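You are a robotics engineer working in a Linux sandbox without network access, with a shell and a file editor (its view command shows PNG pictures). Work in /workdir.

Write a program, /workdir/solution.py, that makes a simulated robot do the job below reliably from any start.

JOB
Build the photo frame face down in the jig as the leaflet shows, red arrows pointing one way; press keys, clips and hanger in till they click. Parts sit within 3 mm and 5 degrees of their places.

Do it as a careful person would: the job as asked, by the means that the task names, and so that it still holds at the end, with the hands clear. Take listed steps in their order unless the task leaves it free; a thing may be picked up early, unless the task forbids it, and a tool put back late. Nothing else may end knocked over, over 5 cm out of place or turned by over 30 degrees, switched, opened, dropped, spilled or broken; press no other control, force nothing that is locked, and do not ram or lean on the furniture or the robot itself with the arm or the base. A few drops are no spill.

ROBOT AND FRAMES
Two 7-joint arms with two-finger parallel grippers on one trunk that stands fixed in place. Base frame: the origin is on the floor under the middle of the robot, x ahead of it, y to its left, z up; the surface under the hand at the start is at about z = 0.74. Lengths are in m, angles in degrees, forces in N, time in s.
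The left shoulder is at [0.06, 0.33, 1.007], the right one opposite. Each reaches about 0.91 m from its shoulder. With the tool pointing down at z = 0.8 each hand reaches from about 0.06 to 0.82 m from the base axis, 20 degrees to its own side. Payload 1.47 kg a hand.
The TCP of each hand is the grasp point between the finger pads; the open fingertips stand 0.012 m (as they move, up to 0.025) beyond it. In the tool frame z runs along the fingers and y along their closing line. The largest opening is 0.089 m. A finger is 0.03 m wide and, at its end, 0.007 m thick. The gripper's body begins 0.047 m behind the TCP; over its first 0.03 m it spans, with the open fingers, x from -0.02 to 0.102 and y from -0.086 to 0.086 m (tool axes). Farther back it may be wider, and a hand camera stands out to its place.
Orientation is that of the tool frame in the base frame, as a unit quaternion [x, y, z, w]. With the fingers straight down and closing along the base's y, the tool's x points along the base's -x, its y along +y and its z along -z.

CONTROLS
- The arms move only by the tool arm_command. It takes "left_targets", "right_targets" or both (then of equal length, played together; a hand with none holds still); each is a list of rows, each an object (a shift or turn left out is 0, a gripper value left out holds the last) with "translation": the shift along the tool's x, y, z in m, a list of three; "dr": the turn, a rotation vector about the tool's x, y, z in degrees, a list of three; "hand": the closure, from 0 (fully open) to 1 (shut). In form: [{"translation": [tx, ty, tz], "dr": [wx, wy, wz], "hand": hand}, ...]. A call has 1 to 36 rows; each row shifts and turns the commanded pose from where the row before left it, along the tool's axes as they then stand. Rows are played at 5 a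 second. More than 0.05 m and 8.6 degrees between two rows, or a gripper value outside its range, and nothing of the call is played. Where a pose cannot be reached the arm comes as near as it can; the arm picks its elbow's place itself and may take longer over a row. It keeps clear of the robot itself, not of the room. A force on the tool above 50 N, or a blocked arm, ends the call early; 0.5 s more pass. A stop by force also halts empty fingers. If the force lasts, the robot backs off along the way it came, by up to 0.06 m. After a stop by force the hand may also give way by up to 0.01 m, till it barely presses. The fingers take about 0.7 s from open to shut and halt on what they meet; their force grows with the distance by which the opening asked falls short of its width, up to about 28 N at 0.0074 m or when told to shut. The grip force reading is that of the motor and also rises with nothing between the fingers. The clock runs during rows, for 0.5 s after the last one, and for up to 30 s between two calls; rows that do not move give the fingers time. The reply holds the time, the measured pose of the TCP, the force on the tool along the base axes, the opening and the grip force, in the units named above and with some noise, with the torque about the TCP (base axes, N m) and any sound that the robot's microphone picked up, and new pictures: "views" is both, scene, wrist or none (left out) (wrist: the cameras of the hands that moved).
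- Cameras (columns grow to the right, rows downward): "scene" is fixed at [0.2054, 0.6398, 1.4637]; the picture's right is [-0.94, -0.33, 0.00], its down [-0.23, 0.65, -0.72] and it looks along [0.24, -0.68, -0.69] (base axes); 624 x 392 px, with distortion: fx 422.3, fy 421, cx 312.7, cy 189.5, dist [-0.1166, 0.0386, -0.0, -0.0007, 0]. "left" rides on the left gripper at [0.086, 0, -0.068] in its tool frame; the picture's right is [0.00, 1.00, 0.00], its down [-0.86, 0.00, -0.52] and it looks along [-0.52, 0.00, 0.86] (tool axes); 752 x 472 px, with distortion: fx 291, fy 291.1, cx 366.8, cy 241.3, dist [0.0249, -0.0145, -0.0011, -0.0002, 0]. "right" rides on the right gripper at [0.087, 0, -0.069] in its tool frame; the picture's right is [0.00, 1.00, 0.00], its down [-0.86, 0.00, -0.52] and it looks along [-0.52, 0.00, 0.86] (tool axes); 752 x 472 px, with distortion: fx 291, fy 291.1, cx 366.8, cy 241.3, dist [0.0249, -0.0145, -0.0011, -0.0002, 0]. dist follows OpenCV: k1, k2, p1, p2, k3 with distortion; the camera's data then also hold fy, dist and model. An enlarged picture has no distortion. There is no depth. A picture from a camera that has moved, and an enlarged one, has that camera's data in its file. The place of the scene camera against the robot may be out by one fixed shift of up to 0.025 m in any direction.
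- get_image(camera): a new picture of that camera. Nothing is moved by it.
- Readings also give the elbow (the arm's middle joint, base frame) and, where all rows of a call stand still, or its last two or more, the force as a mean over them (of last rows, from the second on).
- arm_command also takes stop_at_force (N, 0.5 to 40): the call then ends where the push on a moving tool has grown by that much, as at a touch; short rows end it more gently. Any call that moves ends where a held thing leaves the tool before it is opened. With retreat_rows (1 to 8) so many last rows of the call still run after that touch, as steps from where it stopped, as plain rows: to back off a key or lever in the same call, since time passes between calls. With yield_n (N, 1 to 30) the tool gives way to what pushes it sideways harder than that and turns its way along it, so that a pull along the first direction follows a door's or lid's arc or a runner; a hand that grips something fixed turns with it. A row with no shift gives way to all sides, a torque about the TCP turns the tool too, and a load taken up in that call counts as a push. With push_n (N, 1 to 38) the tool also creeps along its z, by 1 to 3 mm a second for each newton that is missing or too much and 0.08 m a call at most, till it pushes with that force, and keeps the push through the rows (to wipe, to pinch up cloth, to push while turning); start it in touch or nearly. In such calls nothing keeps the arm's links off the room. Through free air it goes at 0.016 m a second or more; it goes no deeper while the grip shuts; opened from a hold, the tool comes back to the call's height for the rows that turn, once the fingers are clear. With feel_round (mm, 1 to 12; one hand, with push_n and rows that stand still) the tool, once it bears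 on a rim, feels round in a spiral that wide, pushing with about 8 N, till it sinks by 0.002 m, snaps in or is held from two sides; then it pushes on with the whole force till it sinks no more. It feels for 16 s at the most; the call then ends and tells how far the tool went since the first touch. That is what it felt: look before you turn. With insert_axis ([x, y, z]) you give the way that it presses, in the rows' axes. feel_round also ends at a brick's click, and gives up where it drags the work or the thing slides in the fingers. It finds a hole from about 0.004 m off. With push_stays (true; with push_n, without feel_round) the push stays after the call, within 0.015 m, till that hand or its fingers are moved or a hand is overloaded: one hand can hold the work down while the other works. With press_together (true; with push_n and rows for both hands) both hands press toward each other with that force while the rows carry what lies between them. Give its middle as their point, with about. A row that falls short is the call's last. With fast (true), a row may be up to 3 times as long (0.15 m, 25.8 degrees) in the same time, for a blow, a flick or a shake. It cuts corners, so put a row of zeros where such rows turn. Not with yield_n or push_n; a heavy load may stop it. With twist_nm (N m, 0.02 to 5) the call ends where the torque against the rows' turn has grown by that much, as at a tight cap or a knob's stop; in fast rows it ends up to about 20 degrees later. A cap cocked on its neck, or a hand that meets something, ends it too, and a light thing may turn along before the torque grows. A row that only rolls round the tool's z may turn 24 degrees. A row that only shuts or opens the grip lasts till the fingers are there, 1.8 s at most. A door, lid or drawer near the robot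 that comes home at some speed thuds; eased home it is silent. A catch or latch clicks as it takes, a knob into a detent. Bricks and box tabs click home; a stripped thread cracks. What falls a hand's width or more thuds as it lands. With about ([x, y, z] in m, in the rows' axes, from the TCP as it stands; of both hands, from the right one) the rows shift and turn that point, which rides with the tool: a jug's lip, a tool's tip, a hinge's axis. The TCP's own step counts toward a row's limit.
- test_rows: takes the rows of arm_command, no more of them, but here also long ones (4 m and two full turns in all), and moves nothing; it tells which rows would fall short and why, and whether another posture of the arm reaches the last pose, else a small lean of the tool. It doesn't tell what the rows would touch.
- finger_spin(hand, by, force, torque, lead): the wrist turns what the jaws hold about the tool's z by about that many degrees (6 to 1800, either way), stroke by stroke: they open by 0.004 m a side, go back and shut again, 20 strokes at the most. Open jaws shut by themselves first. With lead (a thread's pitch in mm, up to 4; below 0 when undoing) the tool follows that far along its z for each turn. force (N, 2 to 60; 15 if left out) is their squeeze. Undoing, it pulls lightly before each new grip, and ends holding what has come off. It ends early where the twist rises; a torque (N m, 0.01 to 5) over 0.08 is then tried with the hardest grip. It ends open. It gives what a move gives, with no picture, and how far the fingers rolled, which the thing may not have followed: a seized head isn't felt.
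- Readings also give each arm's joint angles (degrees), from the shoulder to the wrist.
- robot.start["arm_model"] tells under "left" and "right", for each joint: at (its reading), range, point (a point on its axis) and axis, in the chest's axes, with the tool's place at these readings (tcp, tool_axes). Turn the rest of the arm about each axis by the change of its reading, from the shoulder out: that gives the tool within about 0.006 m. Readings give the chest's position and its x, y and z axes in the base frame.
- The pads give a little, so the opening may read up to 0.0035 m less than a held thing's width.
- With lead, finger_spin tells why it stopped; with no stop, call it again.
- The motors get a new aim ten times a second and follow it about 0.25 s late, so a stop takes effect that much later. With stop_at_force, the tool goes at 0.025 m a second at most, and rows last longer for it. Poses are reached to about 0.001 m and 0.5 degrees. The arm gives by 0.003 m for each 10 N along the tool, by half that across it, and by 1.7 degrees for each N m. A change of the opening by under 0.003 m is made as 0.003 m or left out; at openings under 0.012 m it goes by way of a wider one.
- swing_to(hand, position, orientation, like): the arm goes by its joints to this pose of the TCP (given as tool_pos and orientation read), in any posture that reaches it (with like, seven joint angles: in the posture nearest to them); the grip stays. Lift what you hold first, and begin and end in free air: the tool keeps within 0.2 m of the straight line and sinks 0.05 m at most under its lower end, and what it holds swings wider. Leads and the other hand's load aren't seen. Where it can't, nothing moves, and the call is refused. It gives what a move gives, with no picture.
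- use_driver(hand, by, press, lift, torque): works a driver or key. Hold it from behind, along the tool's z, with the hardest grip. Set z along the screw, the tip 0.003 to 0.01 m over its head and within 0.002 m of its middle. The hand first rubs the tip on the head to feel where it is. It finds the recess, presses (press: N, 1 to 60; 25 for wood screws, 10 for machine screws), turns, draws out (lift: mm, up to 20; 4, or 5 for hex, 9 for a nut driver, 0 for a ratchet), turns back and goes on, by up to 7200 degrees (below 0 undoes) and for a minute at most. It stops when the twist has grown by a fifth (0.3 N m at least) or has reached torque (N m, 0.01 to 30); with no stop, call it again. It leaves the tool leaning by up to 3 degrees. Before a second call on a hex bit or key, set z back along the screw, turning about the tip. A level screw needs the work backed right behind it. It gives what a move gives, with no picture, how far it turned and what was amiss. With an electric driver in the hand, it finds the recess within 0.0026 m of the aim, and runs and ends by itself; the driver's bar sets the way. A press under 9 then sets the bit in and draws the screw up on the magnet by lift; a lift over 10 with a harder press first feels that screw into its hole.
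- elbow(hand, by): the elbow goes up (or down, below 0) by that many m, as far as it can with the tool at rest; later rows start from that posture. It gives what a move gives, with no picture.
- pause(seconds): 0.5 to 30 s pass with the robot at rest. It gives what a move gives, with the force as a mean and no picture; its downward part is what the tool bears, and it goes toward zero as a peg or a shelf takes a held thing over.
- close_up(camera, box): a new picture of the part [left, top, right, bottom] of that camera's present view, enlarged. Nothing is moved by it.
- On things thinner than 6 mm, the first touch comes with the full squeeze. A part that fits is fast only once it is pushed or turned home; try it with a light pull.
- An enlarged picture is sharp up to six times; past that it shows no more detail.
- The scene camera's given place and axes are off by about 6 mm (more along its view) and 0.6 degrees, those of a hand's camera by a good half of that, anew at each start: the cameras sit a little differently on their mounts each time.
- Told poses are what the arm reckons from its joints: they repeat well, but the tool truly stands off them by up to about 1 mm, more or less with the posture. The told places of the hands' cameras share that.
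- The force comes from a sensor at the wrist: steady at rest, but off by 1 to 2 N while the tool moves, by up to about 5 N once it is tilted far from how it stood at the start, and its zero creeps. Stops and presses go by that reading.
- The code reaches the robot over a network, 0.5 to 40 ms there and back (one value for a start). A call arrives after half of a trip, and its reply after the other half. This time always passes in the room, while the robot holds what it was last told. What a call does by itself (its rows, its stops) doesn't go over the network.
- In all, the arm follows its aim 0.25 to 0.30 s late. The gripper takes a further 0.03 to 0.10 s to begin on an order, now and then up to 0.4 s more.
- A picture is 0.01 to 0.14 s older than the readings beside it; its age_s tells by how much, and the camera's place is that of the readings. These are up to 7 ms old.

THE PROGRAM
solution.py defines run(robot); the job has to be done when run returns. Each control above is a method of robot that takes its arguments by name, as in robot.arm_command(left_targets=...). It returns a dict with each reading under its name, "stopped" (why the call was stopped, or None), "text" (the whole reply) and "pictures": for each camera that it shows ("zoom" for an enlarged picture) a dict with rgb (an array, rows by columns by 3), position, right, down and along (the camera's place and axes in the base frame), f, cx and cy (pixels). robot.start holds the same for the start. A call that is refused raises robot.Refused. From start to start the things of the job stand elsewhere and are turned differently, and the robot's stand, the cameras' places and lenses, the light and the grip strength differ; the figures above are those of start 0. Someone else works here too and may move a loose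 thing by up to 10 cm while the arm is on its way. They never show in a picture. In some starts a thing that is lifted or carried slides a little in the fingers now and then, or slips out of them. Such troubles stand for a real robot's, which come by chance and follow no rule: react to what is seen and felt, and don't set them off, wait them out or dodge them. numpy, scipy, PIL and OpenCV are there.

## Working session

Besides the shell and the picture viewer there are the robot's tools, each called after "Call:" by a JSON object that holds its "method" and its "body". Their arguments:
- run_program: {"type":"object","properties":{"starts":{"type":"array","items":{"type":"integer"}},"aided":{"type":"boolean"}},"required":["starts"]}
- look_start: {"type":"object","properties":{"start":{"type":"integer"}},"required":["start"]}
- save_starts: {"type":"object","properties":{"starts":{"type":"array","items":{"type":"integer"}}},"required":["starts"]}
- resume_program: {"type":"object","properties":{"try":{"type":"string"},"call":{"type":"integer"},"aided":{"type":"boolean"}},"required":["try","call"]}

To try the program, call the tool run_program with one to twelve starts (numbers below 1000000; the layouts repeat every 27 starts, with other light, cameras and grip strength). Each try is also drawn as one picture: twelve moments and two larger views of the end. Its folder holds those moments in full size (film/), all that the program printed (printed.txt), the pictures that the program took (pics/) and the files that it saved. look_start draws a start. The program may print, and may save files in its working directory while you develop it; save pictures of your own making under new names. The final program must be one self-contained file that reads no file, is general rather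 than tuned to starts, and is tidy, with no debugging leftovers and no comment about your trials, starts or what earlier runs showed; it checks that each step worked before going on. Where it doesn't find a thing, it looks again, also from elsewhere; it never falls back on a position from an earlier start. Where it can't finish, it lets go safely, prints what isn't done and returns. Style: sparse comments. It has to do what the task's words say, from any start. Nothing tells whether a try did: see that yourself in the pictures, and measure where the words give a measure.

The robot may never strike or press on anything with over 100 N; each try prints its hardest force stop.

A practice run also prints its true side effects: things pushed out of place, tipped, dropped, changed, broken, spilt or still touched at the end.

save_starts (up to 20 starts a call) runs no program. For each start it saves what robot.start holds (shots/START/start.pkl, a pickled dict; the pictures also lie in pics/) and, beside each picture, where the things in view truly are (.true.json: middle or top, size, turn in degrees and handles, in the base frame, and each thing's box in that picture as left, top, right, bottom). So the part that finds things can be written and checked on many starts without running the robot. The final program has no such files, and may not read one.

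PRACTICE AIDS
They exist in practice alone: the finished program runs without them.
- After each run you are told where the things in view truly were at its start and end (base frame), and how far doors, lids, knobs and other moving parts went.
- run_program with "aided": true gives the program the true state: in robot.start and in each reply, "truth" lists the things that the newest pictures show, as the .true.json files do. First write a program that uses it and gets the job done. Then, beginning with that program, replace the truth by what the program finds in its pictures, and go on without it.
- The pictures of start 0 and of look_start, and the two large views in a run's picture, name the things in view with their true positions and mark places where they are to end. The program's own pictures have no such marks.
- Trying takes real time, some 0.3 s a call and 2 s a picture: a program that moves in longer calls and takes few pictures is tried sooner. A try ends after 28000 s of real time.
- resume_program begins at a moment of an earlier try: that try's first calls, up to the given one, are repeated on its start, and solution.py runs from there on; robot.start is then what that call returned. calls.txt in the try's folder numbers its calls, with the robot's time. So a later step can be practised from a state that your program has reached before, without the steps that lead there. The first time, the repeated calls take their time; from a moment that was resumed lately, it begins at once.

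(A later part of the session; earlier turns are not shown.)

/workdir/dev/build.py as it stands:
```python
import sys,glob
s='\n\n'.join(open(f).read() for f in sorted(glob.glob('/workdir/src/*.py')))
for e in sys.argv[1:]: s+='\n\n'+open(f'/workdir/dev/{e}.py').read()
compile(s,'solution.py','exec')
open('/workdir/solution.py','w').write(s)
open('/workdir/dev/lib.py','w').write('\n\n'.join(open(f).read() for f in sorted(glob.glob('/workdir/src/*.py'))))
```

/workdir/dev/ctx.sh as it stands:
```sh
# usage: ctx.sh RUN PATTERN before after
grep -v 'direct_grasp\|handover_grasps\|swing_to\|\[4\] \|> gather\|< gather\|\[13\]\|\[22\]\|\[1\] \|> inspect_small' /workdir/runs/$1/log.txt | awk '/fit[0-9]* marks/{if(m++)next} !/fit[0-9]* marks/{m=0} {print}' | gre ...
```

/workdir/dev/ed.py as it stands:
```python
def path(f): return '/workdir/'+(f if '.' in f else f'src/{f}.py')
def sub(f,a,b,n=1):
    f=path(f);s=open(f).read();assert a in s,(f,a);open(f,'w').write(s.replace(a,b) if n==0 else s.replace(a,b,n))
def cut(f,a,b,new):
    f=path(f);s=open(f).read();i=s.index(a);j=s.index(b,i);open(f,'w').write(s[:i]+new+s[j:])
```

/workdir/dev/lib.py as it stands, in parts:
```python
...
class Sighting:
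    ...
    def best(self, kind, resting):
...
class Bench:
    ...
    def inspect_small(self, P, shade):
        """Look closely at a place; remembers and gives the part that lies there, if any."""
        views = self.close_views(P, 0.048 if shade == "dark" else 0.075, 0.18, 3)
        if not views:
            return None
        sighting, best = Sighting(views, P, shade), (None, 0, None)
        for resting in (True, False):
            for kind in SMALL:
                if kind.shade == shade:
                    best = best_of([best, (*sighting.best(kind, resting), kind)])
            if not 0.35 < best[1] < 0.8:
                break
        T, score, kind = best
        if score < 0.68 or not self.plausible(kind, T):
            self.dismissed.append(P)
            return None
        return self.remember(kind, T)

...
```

Call:
{"method": "resume_program", "body": {"try": "053_start314", "call": 1142}}

```text
start 314: the program ran to its end; ended at 3257 s after 594 calls; force stops 0; side effects: none; picture: runs/054_start314/film.png
truly, at the start (base frame, m): short frame rail middle [0.455, 0.205, 0.759], turned 0.0 degrees; long frame rail middle [0.479, 0.144, 0.759], turned 1.0 degrees; short frame rail middle [0.503, 0.283, 0.759], turned -8.0 degrees; long frame rail middle [0.458, 0.384, 0.759], turned 161.0 degrees; small glass pane middle [0.53, -0.247, 0.775], turned 0.0 degrees; mounted photo middle [0.4, -0.247, 0.775], turned 0.0 degrees; photo back middle [0.47, -0.402, 0.776], turned -90.0 degrees; bow tie key middle [0.298, 0.379, 0.755], turned -48.0 degrees; back clip middle [0.287, -0.026, 0.754], turned -7.0 degrees; bow tie key middle [0.275, 0.181, 0.755], turned 151.0 degrees; back clip middle [0.238, 0.098, 0.745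], turned -9.0 degrees; bow tie key middle [0.319, 0.175, 0.755], turned -110.0 degrees; back clip middle [0.327, -0.376, 0.754], turned -136.0 degrees; bow tie key middle [0.25, -0.074, 0.748], turned 80.0 degrees; back clip middle [0.237, -0.112, 0.745], turned 135.0 degrees; toothed brass hanger middle [0.272, -0.436, 0.752], turned -127.0 degrees
truly, at the end (base frame, m): short frame rail middle [0.535, -0.031, 0.768], turned -90.0 degrees; long frame rail middle [0.445, -0.096, 0.768], turned -180.0 degrees; short frame rail middle [0.356, -0.031, 0.768], turned 90.0 degrees; long frame rail middle [0.445, 0.033, 0.768], turned 0.0 degrees; mounted photo middle [0.445, -0.031, 0.773], turned -90.0 degrees; photo back middle [0.444, -0.031, 0.776], turned -90.0 degrees; bow tie key middle [0.353, 0.036, 0.772], turned 89.0 degrees; back clip middle [0.445, -0.086, 0.78], turned -180.0 degrees; bow tie key middle [0.537, 0.036, 0.772], turned 179.0 degrees; back clip middle [0.445, 0.023, 0.78], turned 0.0 degrees; bow tie key middle [0.538, -0.098, 0.772], turned -90.0 degrees; back clip middle [0.366, -0.031, 0.78], turned 90.0 degrees; bow tie key middle [0.353, -0.099, 0.772], turned 0.0 degrees; back clip middle [0.525, -0.031, 0.78], turned -90.0 degrees; toothed brass hanger middle [0.494, -0.031, 0.779], turned 90.0 degrees; keepsake button middle [0.283, 0.488, 0.75], turned -90.0 degrees
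Looking again: the clip slipped out.
Looking again: the clip slipped out.
Looking again: the hanger slipped out.
Looking again: the hanger slipped out.
['long rail 1', 'long rail 2', 'short rail 3', 'short rail 4', 'key 1', 'key 2', 'key 3', 'key 4', 'glass', 'photo', 'back', 'clip 1', 'clip 2', 'clip 3', 'clip 4', 'hanger']
calls 594 pics 127 t 3257 cpu 203 real 3193
```

```bash
cd /workdir && grep -v -E "fit[0-9]|direct_grasp" runs/054_start314/log.txt | cut -c1-190 | head -120; bash dev/ctx.sh 053_start315 'was stuck' 22 3 | cut -c1-200; bash dev/ctx.sh 053_start310 'finds no way' 8 14 | cut -c1-200; bash dev/ctx.sh 053_start306 'finds no way' 8 4 | cut -c1-200
```

```text
> locate #3
 # 6 l swing_to [] [ 491.3  -14.4 1095.7] [0.0, -0.2, -1.3] 0.0109 
 # 11 l swing_to [] [ 299.8  499.9 1020.4] [0.9, -1.1, -0.8] 0.0889 
 > calibrate #14
 < calibrate True 0.1s
 # 24 r swing_to [] [ 299.8 -499.8 1019.9] [0.4, 1.3, -0.2] 0.0889 
 > calibrate #27
 < calibrate True 0.1s
< locate None 4.7s
> misplaced #35 14
 # 40 l swing_to [] [ 355.8 -100.   973.3] [0.0, -1.0, -1.6] 0.0889 
 > misplaced #43 1 [0.092 0.067 0.03]
 < misplaced [] 0.7s
< misplaced [] 2.1s
> inspect_small #51 [ -81. -295.    4.] dark
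> gather #63 clip 1 [ -80. -295.    4.]
 > inspect_small #66 [-169. -399.    5.] brass
 < inspect_small <hanger [-174. -406.    3.] up [ 0.13 -0.06  0.99] > 12.8s
 > inspect_small #77 [ -90. -316.    5.] dark
 < inspect_small <clip [ -91. -314.   13.] up [ 0.    0.99 -0.12] > 2.1s
 > inspect_small #88 [  85. -255.    5.] dark
 < inspect_small None 18.0s
< gather None 33.1s
> handover_grasps #98 <clip [ -91. -314.   13.] up [ 0.    0.99 -0.12] > T[-86.  -0.  30.]
> pick #98 <clip [ -91. -314.   13.] up [ 0.    0.99 -0.12] > <G right w10.6 1.43 z[ 0.   -0.99  0.12] in[ 4.01  0.   20.25]>
 # 110 r  [3.5] [ 349.  -344.5  775.9] [-0.1, 2.2, -0.1] 0.0156 
 shut 0.0112 [ 0.3  1.9 -0.2]
 # 113 r  [12] [ 348.6 -345.2  784.6] [0.0, 1.9, -0.3] 0.0112 
> set_down #114 right
 # 117 r  [2.5] [ 455.2 -171.9  774.6] [-0.1, 1.9, 0.3] 0.0112 stopped in row 19 (right hand): the force on the tool changed by as much as was asked
> inspect_small #120 [  18. -140.   10.] dark
< inspect_small <clip [  17. -141.   13.] up [ 0.    0.99 -0.13] > 2.2s
> gather #130 clip 1 [  18. -140.   10.]
> handover_grasps #130 <clip [  17. -141.   13.] up [ 0.    0.99 -0.13] > T[-86.  -0.  30.]
< handover_grasps [<G right w3.4 0.99 z[ 0.   -0.99  0.13] in[17.22  0.   21.67]> <G left w4.9 2.01 z[ 0.  0. -1.] in[ 8.    0.   27.41]> T[480. -28. 846.]] 0.2s
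> pick #130 <clip [  17. -141.   13.] up [ 0.    0.99 -0.13] > <G right w3.4 0.99 z[ 0.   -0.99  0.13] in[17.22  0.   21.67]>
 # 142 r  [3.5] [ 443.7 -171.6  776.2] [-0.4, 1.9, -0.3] 0.0081 
 shut 0.0031 [-0.3  2.  -0.6]
 # 146 r  [12] [ 443.4 -171.9  786.2] [-0.3, 1.7, -0.8] 0.0031 
> hand_over #147 <G right w3.4 0.99 z[ 0.   -0.99  0.13] in[17.22  0.   21.67]> <G left w4.9 2.01 z[ 0.  0. -1.] in[ 8.    0.   27.41]> T[480. -28. 846.]
 # 161 l  [3.5] [479.6 -12.  867.6] [0.9, 1.4, -0.8] 0.0109 
 shut 0.0047 [ 1.1  1.2 -0.9]
> put_small #167 left T[-86.  -0.  30.]
 # 168 l  [] [451.7 -20.4 858.2] [0.7, 0.3, -1.2] 0.0 stopped in row 22 (left hand): the held thing left the tool
!!! Looking again: the clip slipped out.
> inspect_small #169 [ 6. -1. 34.] dark
 # 177 l swing_to [] [442.7  81.6 880.3] [0.7, 1.1, -1.2] 0.0889 
> gather #180 clip 1 [ 6. -1. 34.]
 > inspect_small #183 [-52.  -0.  34.] dark
 < inspect_small <clip [-57.   1.  33.] up [ 0.96 -0.08 -0.27] > 1.8s
> handover_grasps #193 <clip [-57.   1.  33.] up [ 0.96 -0.08 -0.27] > T[-86.  -0.  30.]
< handover_grasps [<G left w3.4 0.60 z[-0.96  0.    0.27] in[18.13  0.   22.1 ]> <G right w4.9 2.03 z[ 0.  0. -1.] in[ 4.    0.   27.41]> T[476. -29. 847.]] 0.2s
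> pick #193 <clip [-57.   1.  33.] up [ 0.96 -0.08 -0.27] > <G left w3.4 0.60 z[-0.96  0.    0.27] in[18.13  0.   22.1 ]>
 # 205 l  [3.5] [378.7 -46.8 804.8] [1.1, -1.5, -1.1] 0.0081 
 shut 0.0031 [ 1.1 -1.4 -1. ]
 # 207 l  [12] [378.8 -45.8 813.1] [0.8, -1.6, -1.3] 0.0031 
> hand_over #208 <G left w3.4 0.60 z[-0.96  0.    0.27] in[18.13  0.   22.1 ]> <G right w4.9 2.03 z[ 0.  0. -1.] in[ 4.    0.   27.41]> T[476. -29. 847.]
 # 209 l  [] [448.5 -12.7 842.1] [0.8, 0.2, -1.2] 0.0 stopped in row 19 (left hand): the held thing left the tool
!!! Looking again: the clip slipped out.
> inspect_small #210 [ 10. -10.  34.] dark
> gather #219 clip 1 [ 10. -10.  34.]
 # 227 l swing_to [] [ 299.6  499.9 1020.3] [0.8, -1.7, -1.3] 0.0889 
 # 238 r swing_to [] [ 201.8 -175.1 1007.4] [0.1, 1.5, 0.1] 0.0889 
 # 246 r swing_to [] [ 299.5 -499.8 1019.9] [-0.5, 2.0, -0.3] 0.0889 
 > inspect_small #265 [  -6. -396.    5.] dark
 < inspect_small None 18.7s
 > inspect_small #275 [-141. -414.    5.] dark
 > inspect_small #287 [ -51. -193.    5.] dark
 < inspect_small None 18.7s
 > inspect_small #297 [ -51. -255.    5.] dark
 < inspect_small None 18.6s
 > inspect_small #306 [-135.   98.   14.] dark
  # 308 r swing_to [] [ 300.  -499.6 1020.2] [-0.5, 2.2, -0.2] 0.0889 
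 < inspect_small None 19.3s
 > inspect_small #319 [ 91. -23.  35.] dark
  # 324 l swing_to [] [524.1 -77.3 879.9] [0.2, -2.1, -1.6] 0.0889 
 < inspect_small <clip [ 85. -18.  32.] up [ 0.96 -0.07 -0.28] > 2.8s
< gather None 83.7s
> handover_grasps #331 <clip [ 85. -18.  32.] up [ 0.96 -0.07 -0.28] > T[-86.  -0.  30.]
< handover_grasps [<G left w3.4 0.48 z[-0.96  0.    0.28] in[18.12  0.   23.33]> <G right w4.9 2.03 z[ 0.  0. -1.] in[ 4.    0.   27.41]> T[476. -29. 847.]] 0.3s
> pick #331 <clip [ 85. -18.  32.] up [ 0.96 -0.07 -0.28] > <G left w3.4 0.48 z[-0.96  0.    0.28] in[18.12  0.   23.33]>
 # 344 l  [3.5] [549.8 -43.9 805.8] [0.4, -0.9, -1.4] 0.0088 
 shut 0.0031 [ 0.3 -0.8 -1.2]
 # 347 l  [12] [549.3 -43.1 816. ] [0.4, -0.8, -1.5] 0.0031 
> hand_over #348 <G left w3.4 0.48 z[-0.96  0.    0.28] in[18.12  0.   23.33]> <G right w4.9 2.03 z[ 0.  0. -1.] in[ 4.    0.   27.41]> T[476. -29. 847.]
 # 363 r  [3.5] [479.6 -49.6 865.4] [1.6, 1.8, 0.1] 0.0104 
 shut 0.0047 [1.4 1.9 0.1]
> put_small #368 right T[-86.  -0.  30.]
 # 381 r  [4] [355.3 -31.5 806.6] [-0.5, 1.7, 0.3] 0.0047 stopped in row 17 (right hand): the force on the tool changed by as much as was asked
 pecks clip right 1 [-0.2 -0.1  0.7]
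 # 382 r  [13] [355.5 -31.2 806.2] [-1.6, 0.3, 14.0] 0.0047 
 # 383 r  [22] [356.  -31.2 804.8] [-2.4, -1.2, 22.6] 0.0047 heard: snap
 # 384 r  [1] [355.  -32.2 805.2] [2.2, 3.2, -1.1] 0.0047 
 push True [-2.4, -1.2, 22.6] [-0.3 -0.7 -1.4] [ 2.2  3.2 -1.1]
< put_small True 0.5s
> gather #387 hanger 1 [-110. -350.    5.]
> pick #387 <hanger [-174. -406.    3.] up [ 0.13 -0.06  0.99] > <G right w8.0 1.12 z[ 0.17  0.   -0.98] in[ 5.66  0.   28.11]>
 # 399 r  [3.5] [ 269.3 -436.   778.7] [-0.1, 1.9, 0.0] 0.014 
 shut 0.0091 [ 0.   2.  -0.1]
 # 402 r  [12] [ 268.7 -435.8  787.9] [0.1, 2.3, -0.4] 0.0091 
 # 403 r  [] [ 269.4 -434.9  823.2] [0.1, 2.6, 0.0] 0.0 stopped in row 5 (right hand): the held thing left the tool
!!! Looking again: the hanger slipped out.
> inspect_small #404 [-174. -404.    5.] brass
< inspect_small <hanger [-174. -405.    3.] up [-0.11  0.05  0.99] > 13.1s
> gather #414 hanger 1 [-174. -404.    5.]
> pick #414 <hanger [-174. -405.    3.] up [-0.11  0.05  0.99] > <G right w8.0 1.16 z[ 0.17  0.   -0.98] in[ 5.66  0.   28.11]>
 # 423 r  [3.5] [ 267.7 -438.2  778.5] [-0.3, 1.6, -0.3] 0.0135 
 shut 0.0091 [-0.4  2.3 -0.4]
 # 427 r  [12] [ 267.5 -438.   786.6] [-1.0, 1.8, -0.6] 0.0091 
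> put_small #428 right T[50.  0. 30.]
 # 432 r  [] [495.2 -18.9 836.8] [-0.3, 1.8, -0.1] 0.0 stopped in row 3 (right hand): the held thing left the tool
!!! Looking again: the hanger slipped out.
> inspect_small #433 [49. 12. 34.] brass
> gather #443 hanger 1 [49. 12. 34.]
 # 445 r swing_to [] [ 559.5  -48.5 1037.7] [-0.2, 1.9, -0.2] 0.0889 
 # 451 l swing_to [] [ 280.2  145.7 1004.7] [0.7, -0.4, -1.1] 0.0099 
 # 456 l swing_to [] [ 299.4  500.5 1019.9] [0.7, -1.2, -1.3] 0.0889 
 > inspect_small #463 [ -30. -254.    5.] dark
 < inspect_small None 18.6s
 # 513 l swing_to [] [ 185.6  109.1 1003.3] [0.3, 0.2, -1.5] 0.0889 
 fit185 marks [v111 v112] 0.88 [0.35 -0.08 0.22] [-0.01 0.02 0.4 ] 
 > lay_down #851 right <pinch [0. 1. 0.] 40 1 [-0. -51. 0.]> T[496. -32. 775.] 0.7782
 # 855 r [1.5] [520.2 -91. 847.8] [-0.7, 0.3, -0.5] 0.0036 STOP24
> seat_sheet #860 back T[0. 0. 26.]
 # 866 r [2] [495.8 -119.4 799.1] [0.1, -0.1, 0.1] 0.06 STOP17
 # 867 r [3] [495.8 -119.6 798.8] [0.0, 0.3, 3.4] 0.0604 
 # 876 r [2] [520.6 -57.9 798.3] [0.1, -0.2, 0.0] 0.06 STOP19
 # 877 r [3] [520.8 -57.9 798.1] [0.2, -0.4, 4.0] 0.0604 
 # 882 r [2] [470.5 -5.4 798. ] [0.0, -0.1, -0.1] 0.06 STOP19
 # 883 r [3] [470.3 -5.5 797.8] [0.0, 0.6, 4.1] 0.06 
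 heights right [-0.2 -0.5] lean 0
< seat_sheet True 0.3s
 < inspect_small <clip [-177. -208. 5.] up [-0.96 -0.09 -0.27] > 2.2s
 < inspect_small <clip [15. -305. 5.] up [-0.96 -0.08 -0.28] > 2.3s
 < inspect_small <clip [-112. -126. 5.] up [-0.96 -0.08 -0.28] > 2.3s
 < inspect_small <clip [-165. -116. 5.] up [-0.96 -0.07 -0.27] > 1.9s
> pick #936 <clip [-112. -126. 5.] up [-0.96 -0.08 -0.28] > <G right w17.3 0.55 z[0.93 0.25 0.27] in[9.54 1.73 26.6 ]>
 fit192 clip [v127 v128] 0.94 [-0.61 -0.39 0.02] [0.38 0.89 -0.11] 
 # 948 r [3.5] [383.6 -155.2 782.2] [0.0, 0.0, -0.5] 0.0228 
 shut 0.01 [1.6 0.9 2. ]
 # 952 r [12] [383.9 -155.7 784. ] [0.7, 0.7, 2.1] 0.002 stopped in row 5 (right hand): the force on the tool passed its limit at 50 N (the readings are from after the stop)
 # 955 r [12] [382.4 -156.7 793.2] [0.2, 0.1, -0.5] 0.002 
!!! Looking again: the clip was stuck.
> set_down #956 right
 # 957 r [] [388.8 -98.1 873.7] [0.0, 0.0, -0.4] 0.0 stopped in row 8 (right hand): the held thing left the tool
!!! Looking again: the clip slipped out.
 # 277 l [5] [646. 83.3 797.4] [-1.3, 0.3, 1.5] 0.0299 STOP16
< put_rail True 0.3s
> pick #280 <short rail [10. 237. 10.] up [-0. 0.01 1. ] > <G left w30.0 0.40 z[0.64 0. -0.77] in[-10.45 3. 46.36]>
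 fit18 short rail [v68 v69] 1.00 [0.31 0.08 0.08] [0.09 -0. -0.12] 
 # 292 l [3.5] [633.7 257.2 791.6] [-0.4, -0.4, -0.1] 0.036 
 shut 0.0299 [-0.4 -0.5 0.2]
 # 294 l [12] [634.1 257.4 801.4] [-0.3, -0.5, -0.9] 0.0299 
> put_rail #295 left T[89. 0. 10.]
!!! Looking again: left arm finds no way to [0.74 0.04 0.85].
> set_down #301 left
 # 304 l [2.5] [526.9 209.9 791.3] [-0.3, -0.8, 0.5] 0.0299 STOP19
> inspect_fallen #307 [-104. 176. 9.] short rail
< inspect_fallen None 4.8s
> pick #315 <short rail [-105. 175. 11.] up [0. -0.05 1. ] > <G left w30.0 0.44 z[0.64 0. -0.77] in[-10.45 3. 46.36]>
 fit19 short rail [v72 v73] 1.00 [0.4 -0.2 -1.55] [1.64 -1.45 0.04] 
 # 324 l [3.5] [527.5 209.8 791.5] [-0.6, -0.7, -0.3] 0.036 
 shut 0.0 [-0.6 -0.6 -0.3]
!!! Looking again: the fingers did not close on the short rail.
> inspect_fallen #330 [-105. 175. 11.] short rail
< inspect_fallen None 4.6s
> pick #338 <short rail [-19. 183. 10.] up [-0. 0.01 1. ] > <G left w30.0 0.41 z[0.64 0. -0.77] in[-10.45 3. 46.36]>
 fit20 short rail [v76 v77] 1.00 [0.64 -0.74 -0.83] [-0.03 -0.08 -0.15] 
 # 350 l [3.5] [613.6 217.5 791.4] [-0.5, -0.7, -0.4] 0.036 
 # 1347 r [3.5] [519.2 -475.6 775. ] [0.0, -1.4, 1.8] 0.0082 
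 shut 0.0031 [0.4 -1.2 1.1]
 # 1350 r [12] [518.6 -475.4 783.8] [0.1, -1.0, 1.2] 0.0031 
> hand_over #1351 <G right w3.4 0.60 z[0.96 0. 0.28] in[18.12 0. 21.53]> <G left w4.9 1.35 z[0. -0.17 -0.98] in[5.07 0. 29.45]> T[551. -86. 849.]
 fit242 clip [v205 v206] 0.88 [0.12 -1.83 0.12] [-1.43 -1.59 0.3 ] 
 # 1366 l [3.5] [555.2 -62.7 868.2] [-0.4, 0.8, 0.1] 0.0101 
 shut 0.0051 [-0.5 0.7 0.1]
> put_small #1373 left T[86. -0. 30.]
!!! Looking again: left arm finds no way to [0.68 -0.08 0.84].
> set_down #1377 left
 # 1382 l [2.5] [460.5 92. 784.8] [-0.4, 0.3, 0.3] 0.0047 STOP19
< inspect_small <clip [-141. 162. 4.] up [0.84 -0.05 0.53] > 18.3s
> pick #1397 <clip [-141. 162. 4.] up [0.84 -0.05 0.53] > <G right w13.9 0.28 z[-0.17 0. -0.98] in[-9.96 2.02 30.85]>
```

```bash
cd /workdir && bash dev/ctx.sh 053_start316 'did not close' 9 3 | cut -c1-200; echo; bash dev/ctx.sh 053_start308 'did not close' 9 3 | cut -c1-200; grep -h -o -E "inspect_small <clip \[[^]]*\] up \[[^]]*\]" runs/0[2-5]*/log.txt | sed -E 's/.*up \[//; s/\]//' | awk '{printf "%.1f %.1f %.1f\n",($1<0?-$1:$1),$2,$3}' | sed 's/-0.0/0.0/g' | sort | uniq -c | sort -rn | head -30
```

```text
 # 1152 r [3] [671.4 -9. 797.1] [1.3, 0.3, 3.0] 0.0598 
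 # 1158 r [2] [621.3 44.1 797.2] [1.0, 0.0, 1.5] 0.0598 STOP19
 # 1159 r [3] [621.4 44.1 797. ] [0.5, -0.4, 4.1] 0.0605 
 heights right [-0.32 -0.43] lean 0
< seat_sheet True 0.4s
> pick #1161 <clip [139. -123. 4.] up [-0.96 -0.09 -0.28] > <G right w21.9 0.10 z[0.97 0.19 0.14] in[9.72 -6.07 25.74]>
 fit204 clip [v163 v164] 0.95 [0.18 0.13 -0.01] [-0.17 -0.43 -0.05] 
 # 1173 r [3.5] [776.2 -119.4 775.9] [0.5, -0.6, 0.5] 0.0273 
 shut 0.0 [0.2 -0.9 5.9]
!!! Looking again: the fingers did not close on the clip.
< inspect_small <clip [142. -118. 4.] up [-0.95 -0.08 -0.3 ] > 2.1s
> pick #1188 <clip [142. -118. 4.] up [-0.95 -0.08 -0.3 ] > <G right w17.3 0.49 z[0.78 0.56 0.29] in[10.03 1.72 25.73]>
 fit205 clip [v168 v169] 0.92 [0.37 0.83 -0.36] [-0.13 0.02 0.03] 
--
 fit234 clip [v187 v188] 0.87 [-0.21 -0.14 -1.18] [-0.29 1.71 0.79] 
 fit235 clip [v187 v188] 0.88 [-1.49 -0.18 -1.11] [-0.25 1.64 0.77] 
 fit236 clip [v187 v188] 0.88 [-0.68 -1.33 -0.76] [0.47 -0.17 0.29] 
 fit237 clip [v187 v188] 0.87 [0.44 -1.18 -1.31] [-0.38 1.74 0.8 ] 
 fit238 clip [v187 v188] 0.87 [1.08 -0.11 -1.24] [-0.31 1.74 0.8 ] 
 fit239 clip [v187 v188] 0.88 [0.43 0.84 -0.96] [-0.18 1.44 0.73] 
 fit240 clip [v187 v188] 0.88 [-0.85 0.79 -0.87] [-0.13 1.27 0.68] 
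 # 1349 r [3.5] [512.9 -316.8 781.1] [0.7, 0.0, 1.3] 0.0301 STOP12
 shut 0.0 [1.3 0.2 4.1]
!!! Looking again: the fingers did not close on the clip.
< inspect_small <clip [-131. -343. 4.] up [-0.96 -0.08 -0.27] > 1.6s
> pick #1365 <clip [-131. -343. 4.] up [-0.96 -0.08 -0.27] > <G right w3.4 0.13 z[0.97 0. -0.24] in[18.15 0. 20.36]>
 fit241 clip [v192 v193] 0.77 [-0.73 0.15 1.48] [-0.4 0.28 0.17] 

 fit180 marks [v133 v134] 0.77 [0.39 -0.7 1.8 ] [0. 0.03 0.09] 
 fit187 clip [v135] 0.81 [0.34 0.01 0.12] [-0.01 1.06 -0.01] 
 pecks clip left 1 [0.2 -0.1 0.6]
 push True [-1.1, 1.7, 22.6] [-0.5 0.8 -1.3] [-0.8 -0.2 0.4]
< put_small True 0.5s
> pick #983 <clip [-86. -330. 4.] up [-0.96 -0.07 -0.28] > <G right w3.4 0.64 z[0.96 0. 0.28] in[18.12 0. 21.53]>
 fit188 clip [v136 v137] 0.95 [-0.27 -0.42 -0.35] [-0.74 -0.34 -0.02] 
 # 996 r [3.5] [411.2 -383. 775.7] [0.0, -0.2, -0.7] 0.01 
 shut 0.0 [0. 0.1 -0.5]
!!! Looking again: the fingers did not close on the clip.
 < inspect_small <clip [8. -333. 5.] up [-0.96 -0.07 -0.28] > 2.1s
 < inspect_small None 19.5s
> pick #1035 <clip [8. -333. 5.] up [-0.96 -0.07 -0.28] > <G right w26.2 1.24 z[0.96 0. 0.28] in[6.96 -7.1 22.24]>
    564 1.0 -0.1 -0.3
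     25 0.0 0.0 -1.0
     23 0.9 -0.1 -0.3
     16 0.0 0.0 1.0
     15 0.0 -0.3 0.9
      5 0.8 -0.1 0.6
      5 0.1 -0.3 0.9
      4 0.7 -0.1 0.7
      3 0.8 0.5 -0.2
      2 0.9 0.0 -0.3
      2 0.8 -0.1 0.5
      2 0.0 1.0 -0.1
      1 1.0 -0.1 -0.2
      1 0.7 0.7 0.0
      1 0.7 0.7 -0.2
      1 0.7 -0.2 0.7
      1 0.4 0.2 0.9
      1 0.1 0.0 1.0
      1 0.1 -0.7 0.7
      1 0.1 -0.1 1.0
      1 0.0 0.9 0.5
      1 0.0 0.1 1.0
```

```bash
cd /workdir/dev && python3 - <<'EOF'
from ed import *
sub('g_bench','if not 0.35 < best[1] < 0.8:','if not 0.2 < best[1] < 0.8:')
EOF
cd .. && python3 dev/build.py; for f in runs/0[2-5]*/log.txt; do grep -h -o -E "> pick #[0-9]+ <hanger \[[^]]*\] up \[[^]]*\]" $f | head -1; done | sed -E 's/.*up \[//; s/\]//' | awk '{printf "%.1f %.1f %.1f\n",($1<0?-$1:$1),($2<0?-$2:$2),$3}' | sed 's/-0.0/0.0/g' | sort | uniq -c | sort -rn | head -20; cd dev; (timeout 560 python3 k4.py 0 > /tmp/k4_0.txt 2>&1 & timeout 560 python3 k4.py 1 > /tmp/k4_1.txt 2>&1; wait); cat /tmp/k4_?.txt
```

```text
     31 0.0 0.1 1.0
     20 0.0 1.0 0.0
     12 0.0 0.0 1.0
      8 0.0 0.1 -1.0
      6 0.2 0.5 0.8
      5 0.3 0.9 0.0
      5 0.2 0.5 0.9
      4 0.2 0.1 1.0
      4 0.1 0.1 1.0
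      3 0.3 0.5 0.9
      2 0.2 0.4 0.9
      2 0.1 0.2 1.0
      2 0.0 0.7 -0.7
      1 0.3 0.5 0.8
      1 0.3 0.4 0.9
      1 0.2 0.2 0.9
      1 0.1 0.3 0.9
      1 0.1 0.0 1.0
      1 0.0 0.7 -0.8
      1 0.0 0.6 0.8
0 [545. -82.] s6s6s6s6 hhhh dddd hhhh hhhh hhhh d h h
2 [445. -82.] s6s6s6s6 hhhh dddd hhhh hhhh hhhh d h h
4 [645.  18.] s6s5s6s6 hhhh dddd hhhh hhhh hhhh d h X
6 [ 445. -132.] s6s6s6s6 hhhh dddd hhhh hhhh hhhh d h h
10 [495. -82.] s6s6s6s6 hhhh dddd hhhh hhhh hhhh d h h
15 [445. -32.] s6s6s5s6 hhhh dddd hhhh hhhh hhhh d h h
1 [495. -32.] s6s6s6s6 hhhh dddd hhhh hhhh hhhh d h h
3 [595. -32.] s6s6s6s6 hhhh dddd hhhh hhhh hhhh d h X
5 [595.  68.] s6s6s6s6 hhhh dddd hhhh hhhh hhhh d h h
9 [595. -82.] s6s6s6s6 hhhh dddd hhhh hhhh hhhh d h h
14 [545. -32.] s6s6s6s6 hhhh dddd hhhh hhhh hhhh d h X
20 [395. -32.] s6s5s6s6 hhhh dddd hhhh hhhh hhhh d h h
```

```bash
cd /workdir && python3 dev/build.py && python3 dev/lint.py && cat src/a_base.py && grep -n -E "^\s*#|  # " solution.py | cut -c1-170 && grep -n -E "open\(|pickle|truth|print\(|imread|imwrite|import " solution.py
```

```text
unused run
unused run
no attr set() | lines 2675 longest 120
"""Builds the photo frame in its jig: rails, keys, glass, photo, back, clips, hanger."""
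import copy
import functools
import itertools

import cv2
import numpy as np
from scipy.spatial import ConvexHull
from scipy.spatial.distance import cdist
from scipy.spatial.transform import Rotation

MM = 0.001
EX, EY, EZ = np.eye(3)


class Failed(Exception):
    """A step did not work; the caller may look again and retry."""


class NoWay(Failed):
    """An arm cannot get to a pose."""


class Hopeless(Exception):
    """The job cannot be finished."""


# ---------------------------------------------------------------- geometry

def unit(v):
    v = np.asarray(v, float)
    return v / (np.linalg.norm(v, axis=-1, keepdims=True) + 1e-12)


def norm(v):
    return np.linalg.norm(v, axis=-1)


def expm(v):
    return cv2.Rodrigues(np.array(v, float))[0]


def logm(R):
    return Rotation.from_matrix(R[:3, :3]).as_rotvec()


def turn(axis, degrees):
    return expm(unit(axis) * np.radians(degrees))


def pose(R=None, p=(0, 0, 0)):
    T = np.eye(4)
    if R is not None:
        T[:3, :3] = R
    T[:3, 3] = p
    return T


def inv(T):
    return pose(T[:3, :3].T, -T[:3, :3].T @ T[:3, 3])


def apply(T, P):
    return np.asarray(P, float) @ T[:3, :3].T + T[:3, 3]


def lowest(T, points):
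    return apply(T, points)[:, 2].min()


def shifted(T, d):
    return pose(T[:3, :3], T[:3, 3] + d)


def raised(T, dz):
    return shifted(T, EZ * dz)


def backed(T, d):
    return shifted(T, -T[:3, 2] * d)


def turned(T, R, about):
    return pose(R @ T[:3, :3], about + R @ (T[:3, 3] - about))


def axes(y, z):
    z = unit(z)
    x = unit(np.cross(y, z))
    return np.column_stack([x, np.cross(z, x), z])


def angle(A, B):
    return np.degrees(np.arccos(np.clip((np.sum(A[:3, :3] * B[:3, :3]) - 1) / 2, -1, 1)))


def heading(v):
    return np.degrees(np.arctan2(v[1], v[0]))


def wrap(degrees):
    return (degrees + 180) % 360 - 180


def between(A, B, s):
    R = A[:3, :3] @ expm(s * logm(A[:3, :3].T @ B[:3, :3]))
    return pose(R, A[:3, 3] + s * (B[:3, 3] - A[:3, 3]))


def downward(camera_side):
    """Fingers straight down, the camera toward the given heading."""
    return turn(EZ, camera_side) @ np.diag([1.0, -1.0, -1.0])


def sight_from(azimuth, tilt):
    """A line of sight tilted off the plumb line, the eye toward the given heading."""
    return turn(EZ, azimuth) @ turn(EY, tilt) @ -EZ
28:# ---------------------------------------------------------------- geometry
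120:# ---------------------------------------------------------------- pictures and model fitting
386:# ---------------------------------------------------------------- gripper and obstacles
526:# ---------------------------------------------------------------- one arm
597:    # ---- kinematics
713:    # ---- motion
796:        # Under load the arm gives away from its shoulder; the slanted aim makes up for that.
866:    # ---- its camera
948:# ---------------------------------------------------------------- the kit (sizes in mm)
1078:# Places in the jig's frame (on the mat under its middle, x along its arrow), in the leaflet's order.
1108:# ---------------------------------------------------------------- ways to hold a part
1202:# ---------------------------------------------------------------- finding things in pictures
1462:# ---------------------------------------------------------------- the bench, and looking at it
1510:                # An arm that is folded up close to the trunk has to reach out first.
1557:    # ---- the jig
1627:    # ---- views
1671:    # ---- finding parts
1795:# ---------------------------------------------------------------- taking, passing and putting down
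2024:    # ---- choosing how to take a part
2083:# ---------------------------------------------------------------- building the frame
2179:    # ---- rails
2207:    # ---- keys, clips and hanger
2243:            # The hole lies where the camera's line of sight meets the height that was felt.
2263:            # Only a key's lower end slips readily into the slot.
2370:    # ---- glass, photo and back
2512:    # ---- the leaflet's steps
2574:            # A fallen rail comes first, as it may lie on the others; of small parts the tumbled come last.
2:import copy
3:import functools
4:import itertools
6:import cv2
7:import numpy as np
8:from scipy.spatial import ConvexHull
9:from scipy.spatial.distance import cdist
10:from scipy.spatial.transform import Rotation
2637:                print(f"Looking again: {trouble}.")
2652:                print(f"While standing clear: {trouble}.")
2672:        print(f"Stopped: {trouble}.")
2675:    print("Not done: " + ", ".join(missing) + "." if missing else "The frame is built.")
```

```bash
cd /workdir && cp solution.py final_candidate_1.py && md5sum solution.py && tail -5 solution.py
```

```text
1e8ccc3044d4247e4b28ac40687451a2  solution.py
    except (*builder.troubles, Hopeless) as trouble:
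        print(f"Stopped: {trouble}.")
    builder.stand_clear()
    missing = [name for items in STEPS for name in items if name not in builder.home or name in builder.unpressed]
    print("Not done: " + ", ".join(missing) + "." if missing else "The frame is built.")
```

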